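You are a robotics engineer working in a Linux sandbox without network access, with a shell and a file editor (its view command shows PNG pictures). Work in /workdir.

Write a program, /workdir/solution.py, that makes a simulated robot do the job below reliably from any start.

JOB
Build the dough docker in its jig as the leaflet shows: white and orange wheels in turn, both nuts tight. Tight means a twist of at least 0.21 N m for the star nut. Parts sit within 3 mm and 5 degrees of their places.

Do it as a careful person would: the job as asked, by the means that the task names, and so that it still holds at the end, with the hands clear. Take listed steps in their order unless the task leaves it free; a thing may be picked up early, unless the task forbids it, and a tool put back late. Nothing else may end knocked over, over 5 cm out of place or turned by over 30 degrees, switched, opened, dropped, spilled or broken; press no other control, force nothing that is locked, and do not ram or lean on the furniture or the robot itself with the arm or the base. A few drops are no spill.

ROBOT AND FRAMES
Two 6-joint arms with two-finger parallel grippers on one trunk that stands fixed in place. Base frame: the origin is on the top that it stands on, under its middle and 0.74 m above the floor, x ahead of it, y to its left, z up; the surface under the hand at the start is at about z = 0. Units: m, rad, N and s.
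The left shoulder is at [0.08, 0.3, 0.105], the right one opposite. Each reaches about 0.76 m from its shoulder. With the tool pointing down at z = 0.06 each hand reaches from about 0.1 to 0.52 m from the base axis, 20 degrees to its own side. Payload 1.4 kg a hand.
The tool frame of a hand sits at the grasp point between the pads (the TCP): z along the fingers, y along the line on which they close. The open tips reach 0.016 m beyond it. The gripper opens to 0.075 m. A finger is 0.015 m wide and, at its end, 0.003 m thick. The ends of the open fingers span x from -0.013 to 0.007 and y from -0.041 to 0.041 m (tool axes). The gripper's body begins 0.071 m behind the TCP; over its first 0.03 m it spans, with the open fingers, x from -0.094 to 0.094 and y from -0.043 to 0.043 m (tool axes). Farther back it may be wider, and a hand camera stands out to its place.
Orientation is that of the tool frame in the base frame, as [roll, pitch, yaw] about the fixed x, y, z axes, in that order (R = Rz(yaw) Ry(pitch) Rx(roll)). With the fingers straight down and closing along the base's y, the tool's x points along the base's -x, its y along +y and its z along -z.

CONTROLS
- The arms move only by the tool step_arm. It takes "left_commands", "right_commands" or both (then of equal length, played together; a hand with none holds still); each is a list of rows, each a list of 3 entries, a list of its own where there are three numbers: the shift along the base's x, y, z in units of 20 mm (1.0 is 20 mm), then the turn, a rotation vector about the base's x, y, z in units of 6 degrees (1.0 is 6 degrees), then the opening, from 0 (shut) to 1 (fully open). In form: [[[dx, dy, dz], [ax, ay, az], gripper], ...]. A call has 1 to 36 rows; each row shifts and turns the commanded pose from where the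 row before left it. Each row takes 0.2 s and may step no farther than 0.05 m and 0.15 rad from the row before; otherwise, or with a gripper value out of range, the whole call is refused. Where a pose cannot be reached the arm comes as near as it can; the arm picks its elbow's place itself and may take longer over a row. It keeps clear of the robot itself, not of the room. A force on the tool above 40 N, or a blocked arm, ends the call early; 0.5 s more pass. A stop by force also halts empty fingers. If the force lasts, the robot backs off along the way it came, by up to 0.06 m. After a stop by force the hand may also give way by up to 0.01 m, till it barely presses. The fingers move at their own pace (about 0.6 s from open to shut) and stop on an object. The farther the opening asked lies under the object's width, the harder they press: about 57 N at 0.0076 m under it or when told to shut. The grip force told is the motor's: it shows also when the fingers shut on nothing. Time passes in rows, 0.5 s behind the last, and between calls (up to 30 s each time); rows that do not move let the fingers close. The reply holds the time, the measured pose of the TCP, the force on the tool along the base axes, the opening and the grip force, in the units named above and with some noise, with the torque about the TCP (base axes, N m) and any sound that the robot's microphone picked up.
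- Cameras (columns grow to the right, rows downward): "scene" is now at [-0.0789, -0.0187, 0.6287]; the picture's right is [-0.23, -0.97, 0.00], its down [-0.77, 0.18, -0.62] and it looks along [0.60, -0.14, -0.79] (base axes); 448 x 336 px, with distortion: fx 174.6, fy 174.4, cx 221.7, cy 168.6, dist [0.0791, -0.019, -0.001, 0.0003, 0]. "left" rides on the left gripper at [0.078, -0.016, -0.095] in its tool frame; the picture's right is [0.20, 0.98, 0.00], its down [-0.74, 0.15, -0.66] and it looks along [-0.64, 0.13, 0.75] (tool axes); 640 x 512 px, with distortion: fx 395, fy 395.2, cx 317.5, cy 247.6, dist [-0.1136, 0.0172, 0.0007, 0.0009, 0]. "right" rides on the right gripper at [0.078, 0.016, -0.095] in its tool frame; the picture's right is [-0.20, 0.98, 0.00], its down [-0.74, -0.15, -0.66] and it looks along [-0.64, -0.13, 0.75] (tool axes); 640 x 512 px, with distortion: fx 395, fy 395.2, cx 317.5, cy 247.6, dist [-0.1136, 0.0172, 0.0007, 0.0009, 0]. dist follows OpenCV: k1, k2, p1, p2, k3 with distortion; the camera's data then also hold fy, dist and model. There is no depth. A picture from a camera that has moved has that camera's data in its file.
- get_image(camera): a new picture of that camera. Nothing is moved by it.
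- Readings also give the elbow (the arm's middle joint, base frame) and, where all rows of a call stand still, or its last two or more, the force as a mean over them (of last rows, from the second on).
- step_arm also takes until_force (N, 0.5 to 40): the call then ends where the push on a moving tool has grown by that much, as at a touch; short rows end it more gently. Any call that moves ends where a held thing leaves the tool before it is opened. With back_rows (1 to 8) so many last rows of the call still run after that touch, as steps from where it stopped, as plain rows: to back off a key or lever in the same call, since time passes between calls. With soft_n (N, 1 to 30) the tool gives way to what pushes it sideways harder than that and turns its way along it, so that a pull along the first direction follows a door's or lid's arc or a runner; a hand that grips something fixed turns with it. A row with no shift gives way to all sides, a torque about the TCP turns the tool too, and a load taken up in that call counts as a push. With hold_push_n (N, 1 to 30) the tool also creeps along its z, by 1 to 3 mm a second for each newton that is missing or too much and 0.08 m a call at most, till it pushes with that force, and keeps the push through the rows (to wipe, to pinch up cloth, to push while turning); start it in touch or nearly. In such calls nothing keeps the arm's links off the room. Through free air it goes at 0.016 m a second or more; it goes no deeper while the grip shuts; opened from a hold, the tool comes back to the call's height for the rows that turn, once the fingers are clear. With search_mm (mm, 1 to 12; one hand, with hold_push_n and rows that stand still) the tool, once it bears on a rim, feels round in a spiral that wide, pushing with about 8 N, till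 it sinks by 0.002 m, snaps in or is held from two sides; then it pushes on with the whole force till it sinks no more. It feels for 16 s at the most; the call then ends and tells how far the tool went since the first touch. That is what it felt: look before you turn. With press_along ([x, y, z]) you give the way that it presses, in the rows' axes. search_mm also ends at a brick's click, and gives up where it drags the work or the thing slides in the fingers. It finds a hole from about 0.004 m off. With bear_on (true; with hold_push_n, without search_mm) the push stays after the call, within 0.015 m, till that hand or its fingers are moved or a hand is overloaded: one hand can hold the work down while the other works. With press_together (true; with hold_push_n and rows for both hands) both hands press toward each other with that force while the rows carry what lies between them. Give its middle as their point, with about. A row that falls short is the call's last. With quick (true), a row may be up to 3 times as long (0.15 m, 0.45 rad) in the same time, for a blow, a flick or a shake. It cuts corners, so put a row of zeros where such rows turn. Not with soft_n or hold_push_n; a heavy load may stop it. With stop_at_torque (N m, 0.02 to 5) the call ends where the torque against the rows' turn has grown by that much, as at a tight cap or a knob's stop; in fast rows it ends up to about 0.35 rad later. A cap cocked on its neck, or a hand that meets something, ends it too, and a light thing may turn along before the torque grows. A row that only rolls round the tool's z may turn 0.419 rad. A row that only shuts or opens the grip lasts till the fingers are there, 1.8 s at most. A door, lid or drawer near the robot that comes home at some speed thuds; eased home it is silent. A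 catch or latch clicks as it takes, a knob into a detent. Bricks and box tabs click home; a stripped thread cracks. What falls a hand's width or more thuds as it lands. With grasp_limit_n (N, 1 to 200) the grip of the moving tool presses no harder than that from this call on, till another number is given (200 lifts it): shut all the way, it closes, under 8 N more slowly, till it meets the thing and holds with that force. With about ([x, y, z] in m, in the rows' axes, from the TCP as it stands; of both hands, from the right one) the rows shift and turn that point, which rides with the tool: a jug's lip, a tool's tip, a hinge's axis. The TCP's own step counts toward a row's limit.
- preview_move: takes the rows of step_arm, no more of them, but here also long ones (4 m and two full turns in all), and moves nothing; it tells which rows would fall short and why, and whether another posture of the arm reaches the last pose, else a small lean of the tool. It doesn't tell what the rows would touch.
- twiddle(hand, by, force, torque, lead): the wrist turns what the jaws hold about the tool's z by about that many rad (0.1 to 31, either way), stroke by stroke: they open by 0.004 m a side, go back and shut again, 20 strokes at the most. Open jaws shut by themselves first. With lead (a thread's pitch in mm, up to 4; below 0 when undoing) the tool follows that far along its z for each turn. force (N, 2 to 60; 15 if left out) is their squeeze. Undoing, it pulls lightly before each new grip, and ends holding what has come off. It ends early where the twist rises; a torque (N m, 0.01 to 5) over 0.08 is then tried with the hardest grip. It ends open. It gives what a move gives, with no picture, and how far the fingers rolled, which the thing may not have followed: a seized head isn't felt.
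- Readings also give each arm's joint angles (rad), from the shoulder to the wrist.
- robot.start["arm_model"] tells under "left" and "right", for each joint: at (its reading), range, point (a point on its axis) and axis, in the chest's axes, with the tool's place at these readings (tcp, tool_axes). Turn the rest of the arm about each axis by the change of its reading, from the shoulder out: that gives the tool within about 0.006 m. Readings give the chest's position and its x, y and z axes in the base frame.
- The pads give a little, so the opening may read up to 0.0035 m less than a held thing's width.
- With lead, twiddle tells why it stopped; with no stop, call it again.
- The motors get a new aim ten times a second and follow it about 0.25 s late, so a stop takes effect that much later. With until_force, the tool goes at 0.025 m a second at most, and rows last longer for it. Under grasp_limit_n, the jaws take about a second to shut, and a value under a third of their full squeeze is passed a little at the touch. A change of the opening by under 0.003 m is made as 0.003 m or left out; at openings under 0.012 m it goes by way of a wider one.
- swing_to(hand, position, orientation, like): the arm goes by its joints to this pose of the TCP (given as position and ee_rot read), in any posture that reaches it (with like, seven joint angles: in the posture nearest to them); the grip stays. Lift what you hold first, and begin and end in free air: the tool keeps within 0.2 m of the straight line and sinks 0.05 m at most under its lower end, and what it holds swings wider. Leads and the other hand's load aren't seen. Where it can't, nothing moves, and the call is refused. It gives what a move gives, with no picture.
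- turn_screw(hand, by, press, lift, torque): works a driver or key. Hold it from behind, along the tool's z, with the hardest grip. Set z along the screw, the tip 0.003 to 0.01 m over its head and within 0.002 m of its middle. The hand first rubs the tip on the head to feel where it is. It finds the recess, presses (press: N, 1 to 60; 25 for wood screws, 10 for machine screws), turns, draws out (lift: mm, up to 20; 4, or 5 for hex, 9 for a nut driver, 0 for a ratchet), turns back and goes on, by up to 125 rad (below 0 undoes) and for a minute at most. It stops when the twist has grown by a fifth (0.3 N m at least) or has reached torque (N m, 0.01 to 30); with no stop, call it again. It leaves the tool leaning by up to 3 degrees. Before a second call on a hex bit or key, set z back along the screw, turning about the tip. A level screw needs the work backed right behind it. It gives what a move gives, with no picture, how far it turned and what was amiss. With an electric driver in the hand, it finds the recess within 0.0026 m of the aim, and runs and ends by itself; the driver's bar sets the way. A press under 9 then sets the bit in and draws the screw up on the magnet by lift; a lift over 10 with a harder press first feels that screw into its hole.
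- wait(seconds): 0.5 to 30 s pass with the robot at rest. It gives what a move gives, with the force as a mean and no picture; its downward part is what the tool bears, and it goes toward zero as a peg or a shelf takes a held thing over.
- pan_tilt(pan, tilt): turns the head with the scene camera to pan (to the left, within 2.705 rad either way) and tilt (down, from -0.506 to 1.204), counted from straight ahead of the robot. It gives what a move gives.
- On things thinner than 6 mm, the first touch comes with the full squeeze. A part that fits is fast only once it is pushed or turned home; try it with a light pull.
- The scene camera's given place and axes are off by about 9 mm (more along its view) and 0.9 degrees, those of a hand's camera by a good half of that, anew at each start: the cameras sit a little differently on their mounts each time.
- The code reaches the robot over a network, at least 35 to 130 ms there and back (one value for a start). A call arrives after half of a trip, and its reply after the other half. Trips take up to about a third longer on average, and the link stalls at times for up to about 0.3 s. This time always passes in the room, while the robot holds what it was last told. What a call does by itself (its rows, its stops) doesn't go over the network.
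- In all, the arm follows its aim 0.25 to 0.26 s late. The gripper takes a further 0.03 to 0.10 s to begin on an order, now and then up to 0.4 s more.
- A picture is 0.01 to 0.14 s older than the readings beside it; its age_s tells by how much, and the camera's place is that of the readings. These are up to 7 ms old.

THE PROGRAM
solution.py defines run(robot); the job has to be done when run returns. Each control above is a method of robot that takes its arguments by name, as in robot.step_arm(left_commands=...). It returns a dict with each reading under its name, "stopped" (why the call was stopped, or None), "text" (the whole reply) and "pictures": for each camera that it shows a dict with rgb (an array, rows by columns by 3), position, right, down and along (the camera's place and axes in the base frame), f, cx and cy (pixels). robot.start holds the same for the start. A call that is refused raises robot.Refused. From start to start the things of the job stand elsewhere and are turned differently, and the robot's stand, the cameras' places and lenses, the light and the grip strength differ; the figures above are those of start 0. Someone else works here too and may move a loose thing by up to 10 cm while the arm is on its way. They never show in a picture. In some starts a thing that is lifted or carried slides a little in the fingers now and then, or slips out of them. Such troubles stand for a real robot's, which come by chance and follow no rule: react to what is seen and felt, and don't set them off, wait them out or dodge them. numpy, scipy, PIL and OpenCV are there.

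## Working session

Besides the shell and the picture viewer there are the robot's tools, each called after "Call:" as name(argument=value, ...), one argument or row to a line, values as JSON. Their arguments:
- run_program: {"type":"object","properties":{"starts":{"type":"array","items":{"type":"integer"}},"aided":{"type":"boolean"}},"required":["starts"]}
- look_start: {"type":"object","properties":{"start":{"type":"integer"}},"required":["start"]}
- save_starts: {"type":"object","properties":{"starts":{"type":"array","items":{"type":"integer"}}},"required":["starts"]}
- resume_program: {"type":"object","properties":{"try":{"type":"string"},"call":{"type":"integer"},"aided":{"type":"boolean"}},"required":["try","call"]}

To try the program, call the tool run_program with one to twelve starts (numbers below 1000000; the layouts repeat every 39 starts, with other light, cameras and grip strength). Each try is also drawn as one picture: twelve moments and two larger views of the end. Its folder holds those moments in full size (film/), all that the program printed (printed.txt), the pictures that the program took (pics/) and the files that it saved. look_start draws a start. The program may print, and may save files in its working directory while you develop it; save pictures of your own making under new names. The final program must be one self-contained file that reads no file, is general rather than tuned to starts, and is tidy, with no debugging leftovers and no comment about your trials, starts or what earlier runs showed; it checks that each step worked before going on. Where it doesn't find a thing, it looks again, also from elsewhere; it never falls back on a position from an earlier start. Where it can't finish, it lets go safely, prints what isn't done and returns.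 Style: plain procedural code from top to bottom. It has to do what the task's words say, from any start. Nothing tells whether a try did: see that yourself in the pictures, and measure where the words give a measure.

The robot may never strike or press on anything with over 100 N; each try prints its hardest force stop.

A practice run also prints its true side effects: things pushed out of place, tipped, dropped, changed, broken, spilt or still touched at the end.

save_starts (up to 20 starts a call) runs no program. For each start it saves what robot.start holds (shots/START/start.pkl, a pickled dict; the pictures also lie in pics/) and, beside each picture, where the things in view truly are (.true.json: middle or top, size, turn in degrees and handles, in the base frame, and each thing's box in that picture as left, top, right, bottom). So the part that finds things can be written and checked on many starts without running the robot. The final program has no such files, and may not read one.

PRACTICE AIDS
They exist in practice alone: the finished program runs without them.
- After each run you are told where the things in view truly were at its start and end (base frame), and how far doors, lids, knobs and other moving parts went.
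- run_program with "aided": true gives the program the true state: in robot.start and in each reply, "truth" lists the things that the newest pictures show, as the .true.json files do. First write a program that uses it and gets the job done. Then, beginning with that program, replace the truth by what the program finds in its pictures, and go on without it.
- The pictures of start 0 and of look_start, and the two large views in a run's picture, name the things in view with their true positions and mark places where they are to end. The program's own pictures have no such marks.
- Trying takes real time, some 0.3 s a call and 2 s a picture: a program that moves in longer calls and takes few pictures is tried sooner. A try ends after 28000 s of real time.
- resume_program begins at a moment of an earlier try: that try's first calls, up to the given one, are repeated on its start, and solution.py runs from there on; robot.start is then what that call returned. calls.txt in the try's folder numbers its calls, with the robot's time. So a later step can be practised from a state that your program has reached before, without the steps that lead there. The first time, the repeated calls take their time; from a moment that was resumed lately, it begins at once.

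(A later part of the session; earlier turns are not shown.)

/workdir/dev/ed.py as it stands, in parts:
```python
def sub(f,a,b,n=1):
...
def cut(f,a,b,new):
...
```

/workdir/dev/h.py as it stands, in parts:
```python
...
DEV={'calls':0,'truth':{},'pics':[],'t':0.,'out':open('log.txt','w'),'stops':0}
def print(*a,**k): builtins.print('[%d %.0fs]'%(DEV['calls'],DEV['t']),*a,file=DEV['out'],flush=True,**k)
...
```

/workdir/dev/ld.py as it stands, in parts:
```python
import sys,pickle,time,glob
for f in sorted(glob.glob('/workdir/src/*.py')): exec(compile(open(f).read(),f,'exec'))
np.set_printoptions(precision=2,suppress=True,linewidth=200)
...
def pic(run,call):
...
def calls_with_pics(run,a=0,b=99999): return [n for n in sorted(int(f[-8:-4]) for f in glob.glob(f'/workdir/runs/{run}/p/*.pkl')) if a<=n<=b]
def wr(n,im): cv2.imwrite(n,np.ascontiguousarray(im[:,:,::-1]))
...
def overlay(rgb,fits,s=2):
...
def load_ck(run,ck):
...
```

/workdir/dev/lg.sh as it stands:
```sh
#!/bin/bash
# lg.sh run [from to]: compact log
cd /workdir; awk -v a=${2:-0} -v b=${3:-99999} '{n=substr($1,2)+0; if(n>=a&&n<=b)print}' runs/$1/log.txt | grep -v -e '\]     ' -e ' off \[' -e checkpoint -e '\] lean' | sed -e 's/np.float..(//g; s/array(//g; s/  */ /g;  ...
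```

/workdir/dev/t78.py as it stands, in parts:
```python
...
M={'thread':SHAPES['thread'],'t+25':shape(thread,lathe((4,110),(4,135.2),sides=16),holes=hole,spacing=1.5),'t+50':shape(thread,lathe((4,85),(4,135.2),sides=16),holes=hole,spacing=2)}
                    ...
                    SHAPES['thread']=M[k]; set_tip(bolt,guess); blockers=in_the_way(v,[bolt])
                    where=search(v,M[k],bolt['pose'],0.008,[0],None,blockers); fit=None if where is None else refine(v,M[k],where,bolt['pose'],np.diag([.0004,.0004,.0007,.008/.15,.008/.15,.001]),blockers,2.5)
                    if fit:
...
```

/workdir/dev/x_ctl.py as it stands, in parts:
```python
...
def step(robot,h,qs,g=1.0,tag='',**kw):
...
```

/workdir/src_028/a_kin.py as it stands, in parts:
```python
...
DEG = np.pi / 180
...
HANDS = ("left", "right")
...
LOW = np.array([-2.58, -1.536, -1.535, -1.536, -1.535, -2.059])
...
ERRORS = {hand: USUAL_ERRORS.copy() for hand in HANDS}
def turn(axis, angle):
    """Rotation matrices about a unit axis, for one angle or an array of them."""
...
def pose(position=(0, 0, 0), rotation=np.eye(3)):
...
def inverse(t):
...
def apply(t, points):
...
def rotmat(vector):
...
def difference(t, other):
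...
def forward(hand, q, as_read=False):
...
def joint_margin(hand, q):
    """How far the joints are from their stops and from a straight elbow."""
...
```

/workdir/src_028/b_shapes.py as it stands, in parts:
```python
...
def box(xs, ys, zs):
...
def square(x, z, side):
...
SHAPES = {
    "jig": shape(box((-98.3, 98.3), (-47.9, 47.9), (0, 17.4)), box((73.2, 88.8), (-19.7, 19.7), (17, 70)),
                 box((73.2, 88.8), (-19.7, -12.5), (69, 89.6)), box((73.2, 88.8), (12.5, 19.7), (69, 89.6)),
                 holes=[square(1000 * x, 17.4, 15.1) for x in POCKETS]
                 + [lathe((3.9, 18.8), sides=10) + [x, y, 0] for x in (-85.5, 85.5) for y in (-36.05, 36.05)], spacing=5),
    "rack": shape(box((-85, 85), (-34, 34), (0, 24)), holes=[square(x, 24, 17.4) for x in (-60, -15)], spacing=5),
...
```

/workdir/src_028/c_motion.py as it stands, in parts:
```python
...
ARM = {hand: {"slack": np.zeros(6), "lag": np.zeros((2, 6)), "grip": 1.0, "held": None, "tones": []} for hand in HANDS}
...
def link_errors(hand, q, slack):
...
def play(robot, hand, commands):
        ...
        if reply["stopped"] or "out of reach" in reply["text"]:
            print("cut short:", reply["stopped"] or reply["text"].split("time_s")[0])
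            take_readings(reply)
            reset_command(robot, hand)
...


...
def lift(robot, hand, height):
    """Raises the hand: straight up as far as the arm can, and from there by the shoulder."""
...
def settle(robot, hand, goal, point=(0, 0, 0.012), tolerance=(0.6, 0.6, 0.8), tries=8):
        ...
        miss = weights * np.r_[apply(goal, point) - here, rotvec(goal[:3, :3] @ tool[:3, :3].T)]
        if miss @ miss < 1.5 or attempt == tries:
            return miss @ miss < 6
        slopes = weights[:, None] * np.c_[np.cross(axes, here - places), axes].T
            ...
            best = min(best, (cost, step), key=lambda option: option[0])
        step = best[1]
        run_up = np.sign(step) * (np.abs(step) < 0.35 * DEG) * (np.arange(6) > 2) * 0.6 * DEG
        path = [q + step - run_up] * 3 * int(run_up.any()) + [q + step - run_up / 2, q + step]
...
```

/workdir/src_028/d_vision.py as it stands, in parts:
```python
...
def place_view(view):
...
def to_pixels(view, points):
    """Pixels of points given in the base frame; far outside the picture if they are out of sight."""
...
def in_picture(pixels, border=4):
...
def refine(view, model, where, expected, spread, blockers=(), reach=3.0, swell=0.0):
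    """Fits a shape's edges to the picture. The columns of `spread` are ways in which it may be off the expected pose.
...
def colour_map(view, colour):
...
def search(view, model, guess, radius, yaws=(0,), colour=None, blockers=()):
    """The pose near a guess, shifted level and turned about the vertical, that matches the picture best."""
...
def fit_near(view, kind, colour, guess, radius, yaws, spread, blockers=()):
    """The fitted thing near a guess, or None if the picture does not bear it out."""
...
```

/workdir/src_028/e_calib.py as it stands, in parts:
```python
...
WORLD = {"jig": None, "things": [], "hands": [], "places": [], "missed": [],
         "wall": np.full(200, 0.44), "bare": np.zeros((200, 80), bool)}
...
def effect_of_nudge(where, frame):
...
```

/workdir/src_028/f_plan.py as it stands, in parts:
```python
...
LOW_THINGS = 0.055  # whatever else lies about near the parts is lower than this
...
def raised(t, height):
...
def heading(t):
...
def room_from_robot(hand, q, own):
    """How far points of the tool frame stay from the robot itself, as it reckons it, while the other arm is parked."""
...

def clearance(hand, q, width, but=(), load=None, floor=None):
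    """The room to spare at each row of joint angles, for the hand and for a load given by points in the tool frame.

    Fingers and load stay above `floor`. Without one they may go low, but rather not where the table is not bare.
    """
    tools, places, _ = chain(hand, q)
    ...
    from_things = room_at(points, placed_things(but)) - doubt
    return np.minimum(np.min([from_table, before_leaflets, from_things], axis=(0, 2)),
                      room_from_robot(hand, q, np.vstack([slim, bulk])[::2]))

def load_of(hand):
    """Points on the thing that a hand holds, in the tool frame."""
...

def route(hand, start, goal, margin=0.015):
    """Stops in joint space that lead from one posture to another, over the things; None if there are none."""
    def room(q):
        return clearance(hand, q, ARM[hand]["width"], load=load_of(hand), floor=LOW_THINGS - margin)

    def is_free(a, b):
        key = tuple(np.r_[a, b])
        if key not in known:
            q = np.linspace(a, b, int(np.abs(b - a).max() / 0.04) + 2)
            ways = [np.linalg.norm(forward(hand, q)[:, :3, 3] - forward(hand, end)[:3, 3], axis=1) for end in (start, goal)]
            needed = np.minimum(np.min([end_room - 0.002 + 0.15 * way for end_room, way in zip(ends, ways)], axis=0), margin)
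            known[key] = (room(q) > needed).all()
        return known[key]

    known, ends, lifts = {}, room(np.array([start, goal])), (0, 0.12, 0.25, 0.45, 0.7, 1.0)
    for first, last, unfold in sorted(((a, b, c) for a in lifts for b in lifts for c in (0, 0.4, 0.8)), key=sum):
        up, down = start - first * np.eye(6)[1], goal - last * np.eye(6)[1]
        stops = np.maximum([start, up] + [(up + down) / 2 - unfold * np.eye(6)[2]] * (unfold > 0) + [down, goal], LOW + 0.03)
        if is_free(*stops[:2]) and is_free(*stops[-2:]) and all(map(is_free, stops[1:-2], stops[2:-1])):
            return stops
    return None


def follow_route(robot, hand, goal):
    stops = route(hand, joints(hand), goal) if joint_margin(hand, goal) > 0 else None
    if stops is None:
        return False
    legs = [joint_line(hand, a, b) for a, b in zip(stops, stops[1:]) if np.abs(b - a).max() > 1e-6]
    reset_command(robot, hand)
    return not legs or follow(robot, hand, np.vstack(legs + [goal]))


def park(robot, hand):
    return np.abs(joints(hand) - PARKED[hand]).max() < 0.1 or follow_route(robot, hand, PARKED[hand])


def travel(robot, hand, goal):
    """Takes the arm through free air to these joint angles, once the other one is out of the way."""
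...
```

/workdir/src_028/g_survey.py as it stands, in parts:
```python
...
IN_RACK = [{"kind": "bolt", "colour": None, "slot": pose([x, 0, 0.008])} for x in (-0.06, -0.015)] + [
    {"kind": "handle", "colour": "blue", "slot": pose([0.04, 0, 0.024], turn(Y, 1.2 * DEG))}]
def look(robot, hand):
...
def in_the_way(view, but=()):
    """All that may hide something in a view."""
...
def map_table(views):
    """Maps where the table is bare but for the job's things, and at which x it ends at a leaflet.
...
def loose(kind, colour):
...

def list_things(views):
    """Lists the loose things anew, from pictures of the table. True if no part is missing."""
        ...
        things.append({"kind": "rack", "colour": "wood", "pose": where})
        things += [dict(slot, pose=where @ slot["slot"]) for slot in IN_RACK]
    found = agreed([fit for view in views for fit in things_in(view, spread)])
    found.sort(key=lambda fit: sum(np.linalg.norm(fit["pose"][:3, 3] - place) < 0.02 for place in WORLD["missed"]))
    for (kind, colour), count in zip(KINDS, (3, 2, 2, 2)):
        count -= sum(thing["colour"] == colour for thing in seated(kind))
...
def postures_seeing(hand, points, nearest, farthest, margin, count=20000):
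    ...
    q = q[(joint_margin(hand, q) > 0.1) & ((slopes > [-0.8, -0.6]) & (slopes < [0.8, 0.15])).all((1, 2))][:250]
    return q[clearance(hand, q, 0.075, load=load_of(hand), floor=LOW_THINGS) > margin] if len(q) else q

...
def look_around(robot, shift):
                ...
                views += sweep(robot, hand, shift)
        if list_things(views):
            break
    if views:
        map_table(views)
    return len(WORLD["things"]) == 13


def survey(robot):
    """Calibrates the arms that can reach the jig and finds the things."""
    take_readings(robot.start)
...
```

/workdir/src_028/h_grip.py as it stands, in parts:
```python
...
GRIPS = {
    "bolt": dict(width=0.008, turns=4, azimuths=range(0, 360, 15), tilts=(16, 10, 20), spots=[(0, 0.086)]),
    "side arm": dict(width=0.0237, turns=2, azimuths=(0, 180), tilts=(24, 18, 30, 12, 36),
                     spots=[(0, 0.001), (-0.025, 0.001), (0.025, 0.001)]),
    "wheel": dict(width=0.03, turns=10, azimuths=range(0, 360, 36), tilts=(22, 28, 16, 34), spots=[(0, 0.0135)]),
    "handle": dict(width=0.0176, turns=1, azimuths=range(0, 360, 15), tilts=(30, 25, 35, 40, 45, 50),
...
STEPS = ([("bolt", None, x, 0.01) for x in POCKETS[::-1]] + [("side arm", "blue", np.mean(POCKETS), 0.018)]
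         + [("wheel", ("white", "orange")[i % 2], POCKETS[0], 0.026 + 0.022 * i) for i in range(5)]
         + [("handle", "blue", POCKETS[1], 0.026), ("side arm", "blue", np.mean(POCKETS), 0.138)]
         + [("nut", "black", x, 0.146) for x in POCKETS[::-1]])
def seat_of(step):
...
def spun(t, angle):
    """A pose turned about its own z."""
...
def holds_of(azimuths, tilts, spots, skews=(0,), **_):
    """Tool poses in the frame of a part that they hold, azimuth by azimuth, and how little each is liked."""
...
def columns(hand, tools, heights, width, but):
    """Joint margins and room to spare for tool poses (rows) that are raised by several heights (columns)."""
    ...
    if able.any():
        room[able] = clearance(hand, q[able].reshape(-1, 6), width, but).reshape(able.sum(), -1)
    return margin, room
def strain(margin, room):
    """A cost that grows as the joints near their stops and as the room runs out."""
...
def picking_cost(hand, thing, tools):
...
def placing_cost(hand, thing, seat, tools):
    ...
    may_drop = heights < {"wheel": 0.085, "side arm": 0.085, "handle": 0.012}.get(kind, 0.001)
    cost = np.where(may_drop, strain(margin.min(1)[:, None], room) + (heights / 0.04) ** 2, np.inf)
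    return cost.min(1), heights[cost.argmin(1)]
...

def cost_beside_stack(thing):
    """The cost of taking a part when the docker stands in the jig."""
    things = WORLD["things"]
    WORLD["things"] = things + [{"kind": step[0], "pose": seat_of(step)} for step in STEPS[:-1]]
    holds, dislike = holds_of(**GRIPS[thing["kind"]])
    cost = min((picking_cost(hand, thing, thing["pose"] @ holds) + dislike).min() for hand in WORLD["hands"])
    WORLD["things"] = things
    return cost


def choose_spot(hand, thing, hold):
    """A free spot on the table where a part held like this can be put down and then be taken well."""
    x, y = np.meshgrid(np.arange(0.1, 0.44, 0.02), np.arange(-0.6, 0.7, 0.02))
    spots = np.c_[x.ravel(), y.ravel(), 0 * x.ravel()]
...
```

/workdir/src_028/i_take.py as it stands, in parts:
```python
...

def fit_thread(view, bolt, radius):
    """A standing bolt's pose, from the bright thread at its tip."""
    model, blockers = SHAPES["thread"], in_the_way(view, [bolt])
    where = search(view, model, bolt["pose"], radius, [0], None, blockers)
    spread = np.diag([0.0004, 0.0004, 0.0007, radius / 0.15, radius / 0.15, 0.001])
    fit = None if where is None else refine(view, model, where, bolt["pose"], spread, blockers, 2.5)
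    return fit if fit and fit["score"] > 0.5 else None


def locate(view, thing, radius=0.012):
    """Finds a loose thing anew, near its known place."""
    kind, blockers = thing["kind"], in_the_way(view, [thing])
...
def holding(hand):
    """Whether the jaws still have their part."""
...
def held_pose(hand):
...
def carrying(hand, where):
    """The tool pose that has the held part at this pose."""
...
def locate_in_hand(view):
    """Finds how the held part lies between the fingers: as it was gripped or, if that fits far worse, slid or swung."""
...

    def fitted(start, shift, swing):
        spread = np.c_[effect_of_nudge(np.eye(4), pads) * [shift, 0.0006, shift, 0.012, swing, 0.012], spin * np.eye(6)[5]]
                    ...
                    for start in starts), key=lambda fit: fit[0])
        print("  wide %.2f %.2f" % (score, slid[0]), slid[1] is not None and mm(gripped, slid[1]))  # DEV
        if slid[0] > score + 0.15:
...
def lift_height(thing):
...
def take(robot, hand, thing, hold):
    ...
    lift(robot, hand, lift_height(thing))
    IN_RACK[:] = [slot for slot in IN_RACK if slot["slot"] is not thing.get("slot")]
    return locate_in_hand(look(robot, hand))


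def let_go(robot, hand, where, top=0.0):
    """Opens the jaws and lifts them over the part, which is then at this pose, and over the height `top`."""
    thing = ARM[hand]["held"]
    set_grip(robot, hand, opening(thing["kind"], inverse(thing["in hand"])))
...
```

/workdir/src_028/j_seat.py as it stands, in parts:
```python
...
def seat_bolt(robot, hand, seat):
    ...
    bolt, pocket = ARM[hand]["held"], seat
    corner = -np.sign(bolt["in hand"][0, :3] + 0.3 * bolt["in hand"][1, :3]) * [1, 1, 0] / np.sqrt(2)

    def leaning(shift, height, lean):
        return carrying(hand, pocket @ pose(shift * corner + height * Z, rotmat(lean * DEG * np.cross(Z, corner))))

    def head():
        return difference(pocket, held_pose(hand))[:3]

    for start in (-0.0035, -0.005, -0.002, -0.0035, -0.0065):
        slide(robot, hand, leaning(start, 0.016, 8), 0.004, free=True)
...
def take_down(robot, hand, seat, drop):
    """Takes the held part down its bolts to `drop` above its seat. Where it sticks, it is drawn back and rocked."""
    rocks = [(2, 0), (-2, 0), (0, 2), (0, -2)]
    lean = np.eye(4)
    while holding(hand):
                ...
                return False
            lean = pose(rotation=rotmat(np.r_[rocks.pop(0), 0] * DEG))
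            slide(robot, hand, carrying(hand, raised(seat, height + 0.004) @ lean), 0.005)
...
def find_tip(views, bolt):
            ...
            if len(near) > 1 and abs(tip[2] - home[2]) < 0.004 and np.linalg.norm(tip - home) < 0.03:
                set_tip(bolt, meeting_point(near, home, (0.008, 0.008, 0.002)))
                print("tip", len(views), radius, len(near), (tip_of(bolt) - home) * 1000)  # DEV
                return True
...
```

```bash
cd /workdir && python3 - <<'EOF'
s=open('dev/t78.py').read()
a=s.index("                    where=search("); b=s.index("                    if fit:")
s=s[:a]+"""                    fits=[refine(v,M[k],w,bolt['pose'],np.diag([.0004,.0004,.0007,.008/.15,.008/.15,.001]),blockers,2.5) for w in (search(v,M[k],bolt['pose'],r,[0],None,blockers) for r in (0.003,0.008)) if w is not None]
                    fit=max([f for f in fits if f],key=lambda f:f['score']-15*np.linalg.norm(apply(f['pose'],BOLT_TIP)-guess),default=None)
"""+s[b:]
open('dev/t79.py','w').write(s)
EOF
time python3 dev/t79.py 028_start{54,56,59,61,62,63,64,65,66,67}; W=140 dev/lg.sh 028_start61 215 470 | grep -v "in hand\|wide" | head -60
```

```text
thread held 0 th 0.4 n 250 found 240 bad 1 side 0.22+-0.75 up -0.17+-0.68 score 0.72
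thread held 0 th 0.5 n 250 found 233 bad 1 side 0.22+-0.75 up -0.18+-0.68 score 0.73
thread held 1 th 0.4 n 128 found 127 bad 0 side -0.43+-0.59 up -0.26+-1.08 score 0.72
thread held 1 th 0.5 n 128 found 124 bad 0 side -0.42+-0.58 up -0.27+-1.08 score 0.72
t+25 held 0 th 0.4 n 250 found 240 bad 0 side 0.19+-0.78 up -0.17+-0.74 score 0.71
t+25 held 0 th 0.5 n 250 found 237 bad 0 side 0.20+-0.79 up -0.16+-0.71 score 0.71
t+25 held 1 th 0.4 n 128 found 128 bad 1 side -0.43+-0.61 up -0.21+-1.04 score 0.72
t+25 held 1 th 0.5 n 128 found 123 bad 1 side -0.39+-0.58 up -0.23+-1.05 score 0.73
t+50 held 0 th 0.4 n 250 found 239 bad 2 side 0.19+-0.79 up -0.13+-0.67 score 0.71
t+50 held 0 th 0.5 n 250 found 233 bad 1 side 0.19+-0.80 up -0.13+-0.67 score 0.71
t+50 held 1 th 0.4 n 128 found 128 bad 1 side -0.44+-0.61 up -0.21+-1.04 score 0.72
t+50 held 1 th 0.5 n 128 found 124 bad 1 side -0.40+-0.57 up -0.23+-1.04 score 0.72
[216] over [-2.7 -2.85 12.25] [0.71 0.71 0.]
[217] touch [-2.53 -1.91 8.91] [2. 1.5 0.1 -0.05 0. -0.06]
[218] pushed 0.8 [0.36 -0.3 6.17] [-3.1 -3.1 -2.6 0.05 0.02 0.06]
[219] pushed 1.4 [1.1 1.27 3.59] [1.9 0.9 1.6 -0.18 0.05 -0.04]
[220] bolt in [-0.1 0.3 0.2 0.01 0.05 -0.21] [0.6 2.7 3.8 -0.06 0.06 -0.02]
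[229] tip 2 0.00 2 [-1.11 -0.75 -0.24]
[229] tip 2 0.00 2 [-0.11 -1.08 -0.52]
[229] STEP side arm blue 0 cost 5.7 right (-0.0), 18.0))
[233] located side arm (0.91, [1.11, 3.03, -0.45, 0.07, 0.07, 0.1]))
[238] at grip [-0.64 -0.7 -0.51 0.03 -0.03 0.13]
[249] tips (-0.0, -0.02) [1, 1] [1.9 1.39 0.9 1.47 1.58 2.23]
[253] over [-0.39 -0.21 3.17] [0. 0. 0.] true -1.6 -0.1 z -0.3 lean 0
[255] pecked [-1.2 0.51 -3.24] [-0.6 -1.1 4.6 0. 0.08 0.]
[257] entered [3.46 3.61 -3.13] [-0.2 -1.3 3.7 -0.02 0.06 -0.02]
[264] tips (-0.0, -0.02) [1, 1] [2.62 -0.97 0.14 -0.02 0.08 -0.]
[267] over [0.06 0.05 2.73] [0. 0. 0.] true 2.4 -1.2 z -0.5 lean 0
[269] pecked [-0.63 0.5 1.16] [-0.7 -1. 3.8 0.03 0.09 -0.02]
[276] tips (-0.0, -0.02) [1, 1] [-1.81 0.93 -0.09 0.47 0.32 0.04]
[279] over [0.07 -0.29 2.85] [2. 0.01 0.] true 2.4 -1.0 z 0.2 lean 0
[281] pecked [-0.5 0.3 -0.97] [-0.9 -1.3 2.2 0. 0.07 -0.02]
[288] tips (-0.0, -0.02) [1, 1] [1.07 -0.24 0.06 0.19 -0.02 0.02]
[291] over [-0.37 0.17 3.49] [-2. -0. 0.] true -1.6 0.0 z 0.0 lean 0
[293] pecked [-1.48 0.12 -1.08] [-0.4 0.1 5.6 0. 0.13 0.02]
[300] tips (-0.0, -0.02) [1, 1] [0.04 -0.22 0. -0.31 -0.08 -0.03]
[303] over [-0.33 -0.32 2.3] [-0. 2. 0.] true 0.4 1.0 z 0.5 lean 0
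[305] pecked [-2.31 -1.59 -7.55] [0.1 -0.7 0.3 0.01 -0.04 -0.03]
[311] over [-0.27 0.48 2.79] [0. 0. 0.] true -0.2 1.1 z 0.3 lean 0
[313] pecked [-2.91 -0.21 -2.95] [1.4 0. 5.1 -0.04 -0.14 -0.03]
[315] entered [-2.73 -1.85 -7.37] [-0.2 -0.3 -0.2 0.02 -0.04 0.03]
[318] down [0.7 0.53 84.09 -0.09 0.11 -0.02] 0.08 [3.1 3.5 0.4 -0.04 0.02 0.02]
[319] !! heard: thud
[323] inspect side arm (0.88, [-0.33, -0.4 , 0.11, 1.65, 0.24, 0.27]))
[327] tip 2 0.00 2 [0.22 -0.68 0.09]
[330] tip 3 0.00 2 [0.26 -0.39 -0.95]
[330] STEP wheel white 0 cost 2.6 right (71.0), 22.0))
[331] NO ROUTE right [1.27 0.15 0.5 0.99 -0.88 -1.57] [1.14 -0.16 0.68 0.74 0.24 -0.58] take
[331] look around
[331] found 3
[337] tip 2 0.00 2 [-1.02 -0.2 -0.07]
[337] tip 2 0.00 2 [-1.29 0.02 -0.24]
[337] STEP wheel white 1 cost inf None None
[337] look around
[410] found 13
[417] tip 2 0.00 2 [-0.84 -0.8 -0.09]
[417] tip 2 0.00 2 [-0.13 -1.22 -0.41]
[417] STEP wheel white 2 cost 2.9 left (35.0), 34.0))
[424] located wheel (0.68, [-0.35, 0.23, -1.07, -0.04, 0. , 0.22]))
[429] at grip [0.6 -0.49 -0.08 -0.16 -0.27 -0.14]
[436] tips (0, 0) [1] [0.98 1.7 0.18]
[441] over [-0.38 -0.19 3.19] [0. 0. 0.] true -0.8 -0.5 z -0.3 lean 0
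[443] pecked [-1.61 2.24 -4.47] [-1.1 0.1 0.9 -0.05 -0.06 0.03]
[445] entered [-1.17 1.16 -7.67] [-0.1 -0.8 1.2 -0.01 -0.04 0.04]
[450] down [-0.31 0.42 49.92 0.06 0.03 0.13] 0.04 [-0.4 1.1 2. 0.06 0. -0.01]
[455] inspect wheel (0.93, [1.09, 0.39, 1.39, 0.07, -0.03, -71.31]))
[458] cut short: 
[459] NO ROUTE left [-1.56 0.34 -0.27 0.97 1.35 1.72] [-1.56 0.79 -0.26 1. 1.36 1.69] views_of_stack
[462] tip 2 0.00 2 [0.67 1.06 0.26]
[462] tip 2 0.00 2 [0.75 1.43 0.38]
[462] STEP wheel orange 0 cost 1.3 right (-0.0), 22.0))
[469] located wheel (0.74, [1.71, 0.19, 0.56, -0.2 , 0.05, -0.11]))
real	1m12.109s
user	1m9.871s
sys	0m0.178s
```

```bash
cd /workdir && cat dev/ed.py dev/x_quick.py && cat > /tmp/e1.py <<'EOF'
exec(open('/workdir/dev/ed.py').read())
# --- routes
sub('f_plan','''def clearance(hand, q, width, but=(), load=None, floor=None):
    """The room to spare at each row of joint angles, for the hand and for a load given by points in the tool frame.

    Fingers and load stay above `floor`. Without one they may go low, but rather not where the table is not bare.
    """''','''def rooms(hand, q, width, but=(), load=None, floor=None):
    """The room to the table, the leaflets, the things and the robot (rows) for sets of joint angles (columns).

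    A load is given by points in the tool frame. Fingers and load stay above `floor`. Without one they may go low,
    but rather not where the table is not bare.
    """''')
sub('f_plan','''    return np.minimum(np.min([from_table, before_leaflets, from_things], axis=(0, 2)),
                      room_from_robot(hand, q, np.vstack([slim, bulk])[::2]))''','''    return np.vstack([np.min([from_table, before_leaflets, from_things], axis=2),
                      room_from_robot(hand, q, np.vstack([slim, bulk])[::2])])''')
cut('f_plan','def route(hand','def follow_route','''def route(hand, start, goal, margin=0.015):
    """Stops in joint space that lead from one posture to another; None if there are none.

    Each kind of room has to grow from what it is at the ends. The way over the things is tried first, then random ones.
    """
    def room(q):
        return rooms(hand, q, ARM[hand]["width"], load=load_of(hand), floor=LOW_THINGS - margin)

    def is_free(a, b):
        key = tuple(np.r_[a, b])
        if key not in known:
            q = np.linspace(a, b, int(np.abs(b - a).max() / 0.025) + 2)
            ways = np.linalg.norm(forward(hand, q)[:, :3, 3] - forward(hand, [[start], [goal]])[..., :3, 3], axis=2)
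            needed = (ends[..., None] - 0.002 + np.multiply.outer([0.4, 0.15, 0.12, 0.15], ways)).min(1)
            known[key] = (room(q) > np.minimum(needed, margin)).all()
        return known[key]

    known, ends, lifts = {}, room(np.array([start, goal])), (0, 0.12, 0.25, 0.45, 0.7, 1.0)
    for first, last, unfold in sorted(((a, b, c) for a in lifts for b in lifts for c in (0, 0.4, 0.8)), key=sum):
        up, down = start - first * np.eye(6)[1], goal - last * np.eye(6)[1]
        stops = np.maximum([start, up] + [(up + down) / 2 - unfold * np.eye(6)[2]] * (unfold > 0) + [down, goal], LOW + 0.03)
        if is_free(*stops[:2]) and is_free(*stops[-2:]) and all(map(is_free, stops[1:-2], stops[2:-1])):
            return stops
    random, trees = np.random.default_rng(0), ([[start]], [[goal]])
    for side in np.arange(600) % 2:
        path = trees[side][random.integers(len(trees[side]))]
        stop = path[-1] + random.normal([0, -0.4, -0.2, 0, 0, 0], 1) * 0.1 * len(path)
        if joint_margin(hand, stop) > 0.05 and is_free(path[-1], stop):
            trees[side].append(path + [stop])
            for back in sorted(trees[1 - side], key=lambda back: back[-1][1])[:2]:
                if is_free(stop, back[-1]):
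                    print("detour", len(path), len(back))  # DEV
                    return np.array(path + [stop] + back[::-1])[::1 - 2 * side]
    return None


''')
sub('g_survey','q[clearance(hand, q, 0.075, load=load_of(hand), floor=LOW_THINGS) > margin]','q[rooms(hand, q, 0.075, load=load_of(hand), floor=LOW_THINGS).min(0) > margin]')
sub('h_grip','clearance(hand, q[able].reshape(-1, 6), width, but).reshape','rooms(hand, q[able].reshape(-1, 6), width, but).min(0).reshape')
sub('h_grip','(heights / 0.04) ** 2, np.inf)','(heights / 0.04) ** 2 + (heights / 0.066) ** 10, np.inf)')
cut('h_grip','def cost_beside_stack','def choose_spot','''def cost_beside_stack(thing):
    """The cost of taking a part when all that comes before the last of its kind stands in the jig."""
    things = WORLD["things"]
    stack = STEPS[:max(i for i, step in enumerate(STEPS) if step[0] == thing["kind"])]
    WORLD["things"] = ([other for other in things if "slot" not in other or all(step[0] != other["kind"] for step in stack)]
                       + [{"kind": step[0], "pose": seat_of(step)} for step in stack])
    holds, dislike = holds_of(**GRIPS[thing["kind"]])
    cost = min((picking_cost(hand, thing, thing["pose"] @ holds) + dislike).min() for hand in WORLD["hands"])
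    WORLD["things"] = things
    return cost


''')
# --- settle guard
sub('c_motion','''        if miss @ miss < 1.5 or attempt == tries:
''','''        if not 1.5 < miss @ miss < 1000 or attempt == tries:
''')
sub('c_motion','''        step = best[1]
''','''        step = best[1] * min(1, 3 * DEG / (np.abs(best[1]).max() + 1e-9))
''')
sub('c_motion','''            print("cut short:", reply["stopped"] or reply["text"].split("time_s")[0])
''','''            print("cut short:", reply["text"][:300], reply["text"][-300:])  # DEV
''')
# --- tips
cut('i_take','def fit_thread','def locate(','''def fit_thread(view, bolt, radius):
    """A standing bolt's pose, from the bright thread at its tip. Of two likely ones it takes the nearer."""
    model, blockers = SHAPES["thread"], in_the_way(view, [bolt])
    spread = np.diag([0.0004, 0.0004, 0.0007, radius / 0.15, radius / 0.15, 0.001])
    starts = [search(view, model, bolt["pose"], reach, [0], None, blockers) for reach in (0.003, radius)]
    fits = [refine(view, model, start, bolt["pose"], spread, blockers, 2.5) for start in starts if start is not None]
    return max([fit for fit in fits if fit and fit["score"] > 0.5], default=None,
               key=lambda fit: fit["score"] - 0.12 / radius * np.linalg.norm(tip_of(fit) - tip_of(bolt)))


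''')
# --- bolt corner
sub('j_seat','''    corner = -np.sign(bolt["in hand"][0, :3] + 0.3 * bolt["in hand"][1, :3]) * [1, 1, 0] / np.sqrt(2)

    def leaning(shift, height, lean):
        return carrying(hand, pocket @ pose(shift * corner + height * Z, rotmat(lean * DEG * np.cross(Z, corner))))

    def head():
        return difference(pocket, held_pose(hand))[:3]

''','''    corner = square(0, 0, np.sqrt(2))

    def leaning(shift, height, lean):
        return carrying(hand, pocket @ pose(shift * corner + height * Z, rotmat(lean * DEG * np.cross(Z, corner))))

    def head():
        return difference(pocket, held_pose(hand))[:3]

    margin, room = columns(hand, leaning(0, 0, 9), [[0, 0.016]], 0.008, [bolt])
    corner = corner[strain(margin.min(1), room.min(1)).argmin()]
    print("corner", apply(bolt["in hand"], corner) - bolt["in hand"][:3, 3], margin.min(1), room.min(1) * 1000)  # DEV
''')
sub('j_seat','''    rocks = [(2, 0), (-2, 0), (0, 2), (0, -2)]
''','''    rocks = [(0, 0, 4), (0, 0, -4)] * (ARM[hand]["held"]["kind"] == "handle") + [(2, 0, 0), (-2, 0, 0), (0, 2, 0), (0, -2, 0)]
''')
sub('j_seat','rotmat(np.r_[rocks.pop(0), 0] * DEG)','rotmat(np.multiply(rocks.pop(0), DEG))')
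sub('j_seat','''                set_tip(bolt, meeting_point(near, home, (0.008, 0.008, 0.002)))
''','''                doubt = 0.001 if np.linalg.norm(tip - home) < 0.003 else 0.008
                set_tip(bolt, meeting_point(near, home, (doubt, doubt, 0.002)))
''')
EOF
python3 /tmp/e1.py; grep -n "clearance" src/*.py dev/x_quick.py dev/x_all.py dev/t56.py
```

```text
def sub(f,a,b,n=1):
    f='/workdir/'+f; s=open(f).read(); assert s.count(a)>=1,(f,a); s=s.replace(a,b) if n==0 else s.replace(a,b,n); open(f,'w').write(s)
def cut(f,a,b,new):
    f='/workdir/'+f; s=open(f).read(); i=s.index(a); j=s.index(b,i) if b else len(s); open(f,'w').write(s[:i]+new+s[j:])
def tighten(robot,nut,height): return True
_travel=travel
def travel(robot,hand,goal):
    ok=_travel(robot,hand,goal)
    if not ok: print('NO ROUTE',hand,joints(hand),goal,traceback.extract_stack()[-2].name)
    return ok
_look_around=look_around
def look_around(robot,shift):
    print('look around'); checkpoint(); r=_look_around(robot,shift); print('  found',len(WORLD['things'])); return r
src/f_plan.py:77:def clearance(hand, q, width, but=(), load=None, floor=None):
src/f_plan.py:107:        return clearance(hand, q, ARM[hand]["width"], load=load_of(hand), floor=LOW_THINGS - margin)
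src/g_survey.py:148:    return q[clearance(hand, q, 0.075, load=load_of(hand), floor=LOW_THINGS) > margin] if len(q) else q
src/h_grip.py:72:        room[able] = clearance(hand, q[able].reshape(-1, 6), width, but).reshape(able.sum(), -1)Traceback (most recent call last):
  File "/tmp/e1.py", line 3, in <module>
    sub('f_plan','''def clearance(hand, q, width, but=(), load=None, floor=None):
    ~~~^^^^^^^^^^^^^^^^^^^^^^^^^^^^^^^^^^^^^^^^^^^^^^^^^^^^^^^^^^^^^^^^^^^^^^^^^^
        """The room to spare at each row of joint angles, for the hand and for a load given by points in the tool frame.
        ^^^^^^^^^^^^^^^^^^^^^^^^^^^^^^^^^^^^^^^^^^^^^^^^^^^^^^^^^^^^^^^^^^^^^^^^^^^^^^^^^^^^^^^^^^^^^^^^^^^^^^^^^^^^^^^^
    ...<6 lines>...
        but rather not where the table is not bare.
        ^^^^^^^^^^^^^^^^^^^^^^^^^^^^^^^^^^^^^^^^^^^
        """''')
        ^^^^^^^
  File "<string>", line 2, in sub
FileNotFoundError: [Errno 2] No such file or directory: '/workdir/f_plan'
```

```bash
cd /workdir && cat > dev/ed.py <<'EOF'
def _p(f): return '/workdir/'+f if '/' in f else '/workdir/src/'+f+'.py'
def sub(f,a,b,n=1):
    f=_p(f); s=open(f).read(); assert s.count(a)>=1,(f,a); s=s.replace(a,b) if n==0 else s.replace(a,b,n); open(f,'w').write(s)
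def cut(f,a,b,new):
    f=_p(f); s=open(f).read(); i=s.index(a); j=s.index(b,i) if b else len(s); open(f,'w').write(s[:i]+new+s[j:])
EOF
python3 /tmp/e1.py; grep -n "clearance" src/*.py dev/x_quick.py dev/x_all.py dev/t56.py
cat > dev/t80.py <<'EOF'
# handle yaw from the survey pictures
exec(open('/workdir/dev/ld.py').read())
def all_views(run,a,b):
    E={h:ERRORS[h].copy() for h in HANDS}; V=[pic(run,c) for c in calls_with_pics(run,a,b)]
    for h in HANDS: ERRORS[h][:]=E[h]
    for v in V: place_view(v)
    return V
for run in sys.argv[1:]:
    ck=min(int(f.split('_')[-1][:-4]) for f in glob.glob(f'runs/{run}/ck_*.pkl')); load_ck(run,ck); V=[v for v in all_views(run,0,ck) if v['width']<0.01]
    H=[t for t in WORLD['things'] if t['kind']=='handle'][0]; T=[t['yaw'] for v in V for t in v['log']['truth'] if t['name']=='docker handle']
    t=time.time(); poses=spun(H['pose'],np.arange(-180,180,4)*DEG); grip=np.array([[x,y,0.056] for x in np.arange(.04,.12,.01) for y in (-.007,0,.007)]); votes=0
    for v in V:
        px=to_pixels(v,apply(poses,grip).reshape(-1,3)); u,w=(px*in_picture(px)[:,None]).round().astype(int).T
        votes=votes+(colour_map(v,'blue')[w,u]*in_picture(px)).reshape(len(poses),-1).sum(1)
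    best=poses[votes.argmax()]
    F=[fit_near(v,'handle','blue',best,0.006,np.array([-3,0,3])*DEG,np.diag([.004,.004,.002,.01,.01,.05]),in_the_way(v,[H])) for v in V]
    F=[f for f in F if f]; Y_=np.array([heading(f['pose'])/DEG for f in F]); W=np.array([1/np.linalg.inv(f['information']+np.diag([.004,.004,.002,.01,.01,.05])**-2*np.eye(6) if 0 else f['information']+np.diag(np.array([.004,.004,.002,.01,.01,.05])**-2))[5,5] for f in F])
    print(run,'true',T[0]+90,'rack %.1f'%(heading(H['pose'])/DEG),'votes %.1f'%(heading(best)/DEG),int(votes.max()),int(np.sort(votes)[-12]),'fits',Y_.round(1),'%.1f'%(Y_@W/W.sum() if F else np.nan),'%.1fs'%(time.time()-t))
EOF
python3 dev/t80.py 028_start{54,56,57,59,61,62,63,64,65,66,67,69}
```

```text
028_start54 true -26.0 rack -25.4 votes -25.4 138 25 fits [-26.2 -25.9 -26.1 -25.9 -25.6 -25.9 -25.7 -26.1] -25.8 1.4s
028_start56 true 11.0 rack 10.6 votes 10.6 106 7 fits [10.5  7.6 10.6 12.4 10.4 10.6 10.6] 10.5 1.2s
028_start57 true -5.0 rack -4.4 votes -4.4 242 10 fits [-4.6 -4.1 -4.1 -4.3 -4.6 -4.5 -4.5 -4.3 -4.6 -4.5 -4.6 -4.5] -4.5 2.4s
028_start59 true -7.0 rack -7.6 votes -7.6 110 26 fits [-4.7 -7.8 -7.8 -7.7 -7.9 -7.9 -7.7] -7.8 1.2s
028_start61 true 3.0 rack 3.3 votes 3.3 231 45 fits [3.4 3.4 3.7 3.5 6.4 2.7 3.6 3.6 3.3 3.3 4.  3.8] 3.6 2.4s
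028_start62 true 0.0 rack -0.1 votes -0.1 97 30 fits [-0.  -0.2 -0.1 -0.2 -0.2 -0.3 -0.1] -0.2 1.2s
028_start63 true 4.0 rack 4.3 votes 4.3 270 44 fits [4.5 4.4 4.8 4.5 4.8 5.9 4.4 4.3 1.1 4.3 4.6 4.6 4.9] 4.5 2.4s
028_start64 true 5.0 rack 5.8 votes 5.8 194 34 fits [5.5 5.3 5.3 5.6 5.2 5.6 5.5 5.6 5.5 5.4 8.8] 5.4 1.3s
028_start65 true 9.0 rack 10.1 votes 10.1 254 29 fits [10.3 10.2 10.1 10.1 12.1  7.1 10.  10.  10.1 10.3 10.   9.9  9.8  9.8] 10.0 2.6s
028_start66 true -3.0 rack -3.5 votes -3.5 222 27 fits [-2.9 -2.8 -3.  -3.2 -0.4 -3.8 -3.6 -3.7 -4.5 -3.5 -3.1 -3.2] -3.3 2.5s
028_start67 true 11.0 rack 11.2 votes 11.2 149 6 fits [11.2 11.1 11.2 11.6 11.2 11.2 11.2 11.3] 11.2 1.4s
028_start69 true -11.0 rack -10.9 votes -10.9 265 52 fits [-10.1 -10.4 -10.5 -10.5 -10.8 -10.9 -10.9  -9.7 -10.9 -10.9 -11.1 -10.9] -10.9 2.6s
```

```bash
cd /workdir && cat > /tmp/e2.py <<'EOF'
exec(open('/workdir/dev/ed.py').read())
sub('g_survey','def list_things(views):','''def find_turn(views, handle):
    """Turns the handle on its peg as the pictures show it."""
    poses, votes = spun(handle["pose"], np.arange(-180, 180, 4) * DEG), 0
    grip = apply(poses, box(np.arange(0.04, 0.12, 0.01), (-0.007, 0, 0.007), [0.056])).reshape(-1, 3)
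    for view in views:
        pixels = to_pixels(view, grip)
        u, v = (pixels * in_picture(pixels)[:, None]).round().astype(int).T
        votes += (colour_map(view, "blue")[v, u] * in_picture(pixels)).reshape(len(poses), -1).sum(1)
    best, spread = poses[votes.argmax()], np.diag([0.004, 0.004, 0.002, 0.01, 0.01, 0.05])
    fits = [fit_near(view, "handle", "blue", best, 0.006, [0], spread, in_the_way(view, [handle])) for view in views]
    if any(fits):
        handle["pose"] = spun(best, np.median([difference(best, fit["pose"])[5] for fit in fits if fit]))


def list_things(views):''')
sub('g_survey','''        things += [dict(slot, pose=where @ slot["slot"]) for slot in IN_RACK]
''','''        things += [dict(slot, pose=where @ slot["slot"]) for slot in IN_RACK]
    for handle in loose("handle", "blue"):
        find_turn(views, handle)
''')
sub('g_survey','''        if list_things(views):
            break
    if views:
        map_table(views)
    return len(WORLD["things"]) == 13
''','''        if views:
            complete = list_things(views)
            map_table(views)
            if complete:
                return True
    return False
''')
cut('i_take','    def fitted(start, shift, swing):','        print("  wide','''    def fitted(start, expected, shift, swing):
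        spread = np.c_[effect_of_nudge(np.eye(4), pads) * [shift, 0.0006, shift, 0.012, swing, 0.012], spin * np.eye(6)[5]]
        fit = None if start is None else refine(view, model, start, expected, spread, blockers, 5, 0.3)
        return (fit["score"], fit["pose"]) if fit else (0, None)

    score, where = fitted(view["tool"] @ thing["in hand"], gripped, shift, 0.015)
    if score < 0.66:
        guesses = [raised(gripped @ pads @ pose(rotation=turn(Y, swing * DEG)) @ inverse(pads), -slip)
                   for swing in range(-18, 19, 6) for slip in np.arange(0, 0.006 + 0.5 * model["half"][2], 0.0035)]
        yaws = np.array([-1, 0, 1]) * spin
        slid = max((fitted(search(view, model, guess, 0.008, yaws, thing["colour"], blockers), guess, 0.004, 0.1)
                    for guess in guesses), key=lambda fit: fit[0])
''')
sub('i_take','''    IN_RACK[:] = [slot for slot in IN_RACK if slot["slot"] is not thing.get("slot")]
    return locate_in_hand(look(robot, hand))
''','''    IN_RACK[:] = [slot for slot in IN_RACK if slot["slot"] is not thing.get("slot")]
    found = locate_in_hand(look(robot, hand))
    short = thing["pose"][2, 3] + lift_height(thing) - held_pose(hand)[2, 3] if holding(hand) else 0
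    if short > 0.005:
        lift(robot, hand, short)
    return found
''')
EOF
python3 /tmp/e2.py; cat > dev/t81.py <<'EOF'
# in-hand fits replayed
exec(open('/workdir/dev/ld.py').read())
import re,builtins
def print(*a): OUT.append(a)
def test(run,c,part):
    global OUT; OUT=[]
    v=pic(run,c); h=v['hand']
    for hh in HANDS: ARM[hh]['held']=None
    ARM[h]['held']=part; t=time.time(); locate_in_hand(v)
    if len(OUT)>1: builtins.print(run[-2:],c,part['kind'],*OUT[0],'%.0fs'%(time.time()-t))
load_ck('028_start57',148); part=loose('bolt',None)[0]; l=[l for l in pickle.load(open('runs/028_start57/lags.pkl','rb')) if l[0]==156][0]
part['in hand']=part['as gripped']=squared(inverse(forward('right',l[4]+link_errors('right',l[4],np.zeros(6))))@part['pose'],'bolt',.086)
test('028_start57',159,part); test('028_start57',163,part)
for run in sys.argv[1:]:
    cks=sorted(int(f.split('_')[-1][:-4]) for f in glob.glob(f'runs/{run}/ck_*.pkl'))
    tips=[int(m[1]) for l in open(f'runs/{run}/log.txt') if (m:=re.match(r'\[(\d+) \d+s\] +wide',l))]
    for a,b in zip(cks,cks[1:]):
        load_ck(run,a); old=[t['seat'] for t in WORLD['things'] if 'seat' in t]
        load_ck(run,b); new=[t for t in WORLD['things'] if 'seat' in t and not any(np.allclose(t['seat'],o) for o in old)]
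        if len(new)==1 and new[0]['kind'] in('bolt','handle'):
            for c in tips:
                if a<c<=b: new[0]['in hand']=new[0]['as gripped']; test(run,c,new[0])
EOF
python3 dev/t81.py 028_start{54,56,59,61,62,63,64,65,66,67}
```

```text
57 159 bolt   wide 0.39 0.70 [ -2.59  -4.2  -21.26  -2.58   1.86   0.38] 4s
54 121 bolt   wide 0.54 0.58 [-1.04  0.46 -2.62 -1.3   3.57  0.48] 4s
54 125 bolt   wide 0.65 0.63 [-3.86 -0.72  3.02 -0.48  1.56 -0.11] 4s
56 92 bolt   wide 0.57 0.56 [ 0.44  1.26  1.31 -0.03 -0.59 -0.47] 3s
56 96 bolt   wide 0.61 0.60 [ 0.63  1.5   1.97 -0.24 -0.86  0.08] 4s
56 127 bolt   wide 0.59 0.59 [ 0.23  1.23  1.79  0.24 -0.61  0.77] 4s
56 131 bolt   wide 0.53 0.59 [ 16.58 -18.88 -44.05  -8.72  -7.52   0.2 ] 4s
59 124 bolt   wide 0.64 0.69 [ 1.95 -1.95 -6.28 -1.05 -1.29 -1.2 ] 4s
59 128 bolt   wide 0.63 0.68 [-0.83  0.06 -1.17  1.18  1.77  0.24] 4s
61 179 bolt   wide 0.50 0.57 [ 12.09   1.46 -32.27   0.18  -7.27  -0.51] 4s
61 183 bolt   wide 0.46 0.59 [-0.71  2.63  5.11  1.25 -0.12  0.06] 4s
61 210 bolt   wide 0.45 0.48 [ 2.71  4.85 -2.54  3.07 -2.5   0.92] 4s
61 214 bolt   wide 0.45 0.56 [ 0.59  3.36  1.27  1.77 -0.58  1.49] 4s
62 122 bolt   wide 0.62 0.62 [-0.79  2.45  1.7   0.7  -0.07 -0.53] 4s
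63 217 bolt   wide 0.47 0.46 [-0.74  1.21  3.01  0.72  0.38  0.16] 4s
64 95 bolt   wide 0.57 0.60 [ 0.35 -1.01 -3.33  1.18  4.07 -2.29] 4s
64 99 bolt   wide 0.65 0.67 [ 3.79 -2.73 -7.29 -1.59 -2.32 -0.23] 4s
64 126 bolt   wide 0.60 0.59 [-0.56  0.09 -0.03  0.06  0.5  -1.4 ] 4s
64 130 bolt   wide 0.65 0.67 [ 4.06 -2.05 -5.9  -1.17 -2.6   0.03] 4s
65 196 bolt   wide 0.60 0.65 [ 0.1   1.31 -2.04 -1.65  2.79  1.27] 4s
65 200 bolt   wide 0.63 0.70 [-0.07  1.3  -1.91 -1.45  2.58  0.85] 4s
66 209 bolt   wide 0.60 0.60 [-2.7   0.46  0.7   0.57  0.98  0.51] 4s
66 213 bolt   wide 0.60 0.57 [  4.69   6.65 -30.1    2.62  -1.99  -0.54] 4s
67 152 bolt   wide 0.61 0.66 [ 2.62 -0.79 -5.07 -0.9  -2.1  -1.02] 4s
67 156 bolt   wide 0.64 0.70 [ 0.34  1.01 -0.6   2.43  2.27 -0.25] 4s
```

```bash
cd /workdir && cat > /tmp/v.py <<'EOF'
exec(open('/workdir/dev/ld.py').read())
import builtins
ims=[]
for run,c in (('028_start61',183),('028_start61',214),('028_start63',217),('028_start56',131),('028_start54',121)):
    cks=sorted(int(f.split('_')[-1][:-4]) for f in glob.glob(f'runs/{run}/ck_*.pkl')); a=max(k for k in cks if k<c); b=min(k for k in cks if k>=c)
    load_ck(run,a); old=[t['seat'] for t in WORLD['things'] if 'seat' in t]
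    load_ck(run,b); part=[t for t in WORLD['things'] if 'seat' in t and not any(np.allclose(t['seat'],o) for o in old)][0]; part['in hand']=part['as gripped']
    v=pic(run,c); ARM[v['hand']]['held']=part; F=[]; r0=refine
    def refine(*a,**k):
        f=r0(*a,**k); F.append(f); return f
    locate_in_hand(v); refine=r0; f=F[0]; f['debug']=f['debug']
    u=int(f['debug'][0][:,0].mean()); ims.append(overlay(v['rgb'],[f],2)[0:800,2*u-170:2*u+170])
wr('/tmp/m.png',np.hstack(ims))
EOF
python3 /tmp/v.py
```

```text
  wide 0.46 0.59 [-0.7   2.62  5.08  1.25 -0.08  0.13]
in hand 0.46 0.46 [-1.87  2.14  0.61  0.79  1.24  1.11]
  wide 0.44 0.57 [ 0.58  3.35  1.29  1.78 -0.59  1.46]
in hand 0.44 0.44 [ 0.83  3.15  0.72  0.82 -0.59  0.83]
  wide 0.47 0.46 [-0.74  1.21  3.01  0.72  0.38  0.16]
in hand 0.47 0.47 [ 0.33  1.89  0.89  0.32 -0.29  0.4 ]
  wide 0.54 0.59 [ 16.65 -18.96 -43.96  -8.78  -7.57   0.21]
in hand 0.54 0.54 [ 0.33  0.85  1.46  0.65 -0.05 -1.86]
  wide 0.54 0.58 [-1.04  0.46 -2.62 -1.3   3.57  0.48]
in hand 0.54 0.54 [-1.93  0.14 -0.15  0.03  0.8  -0.21]
```

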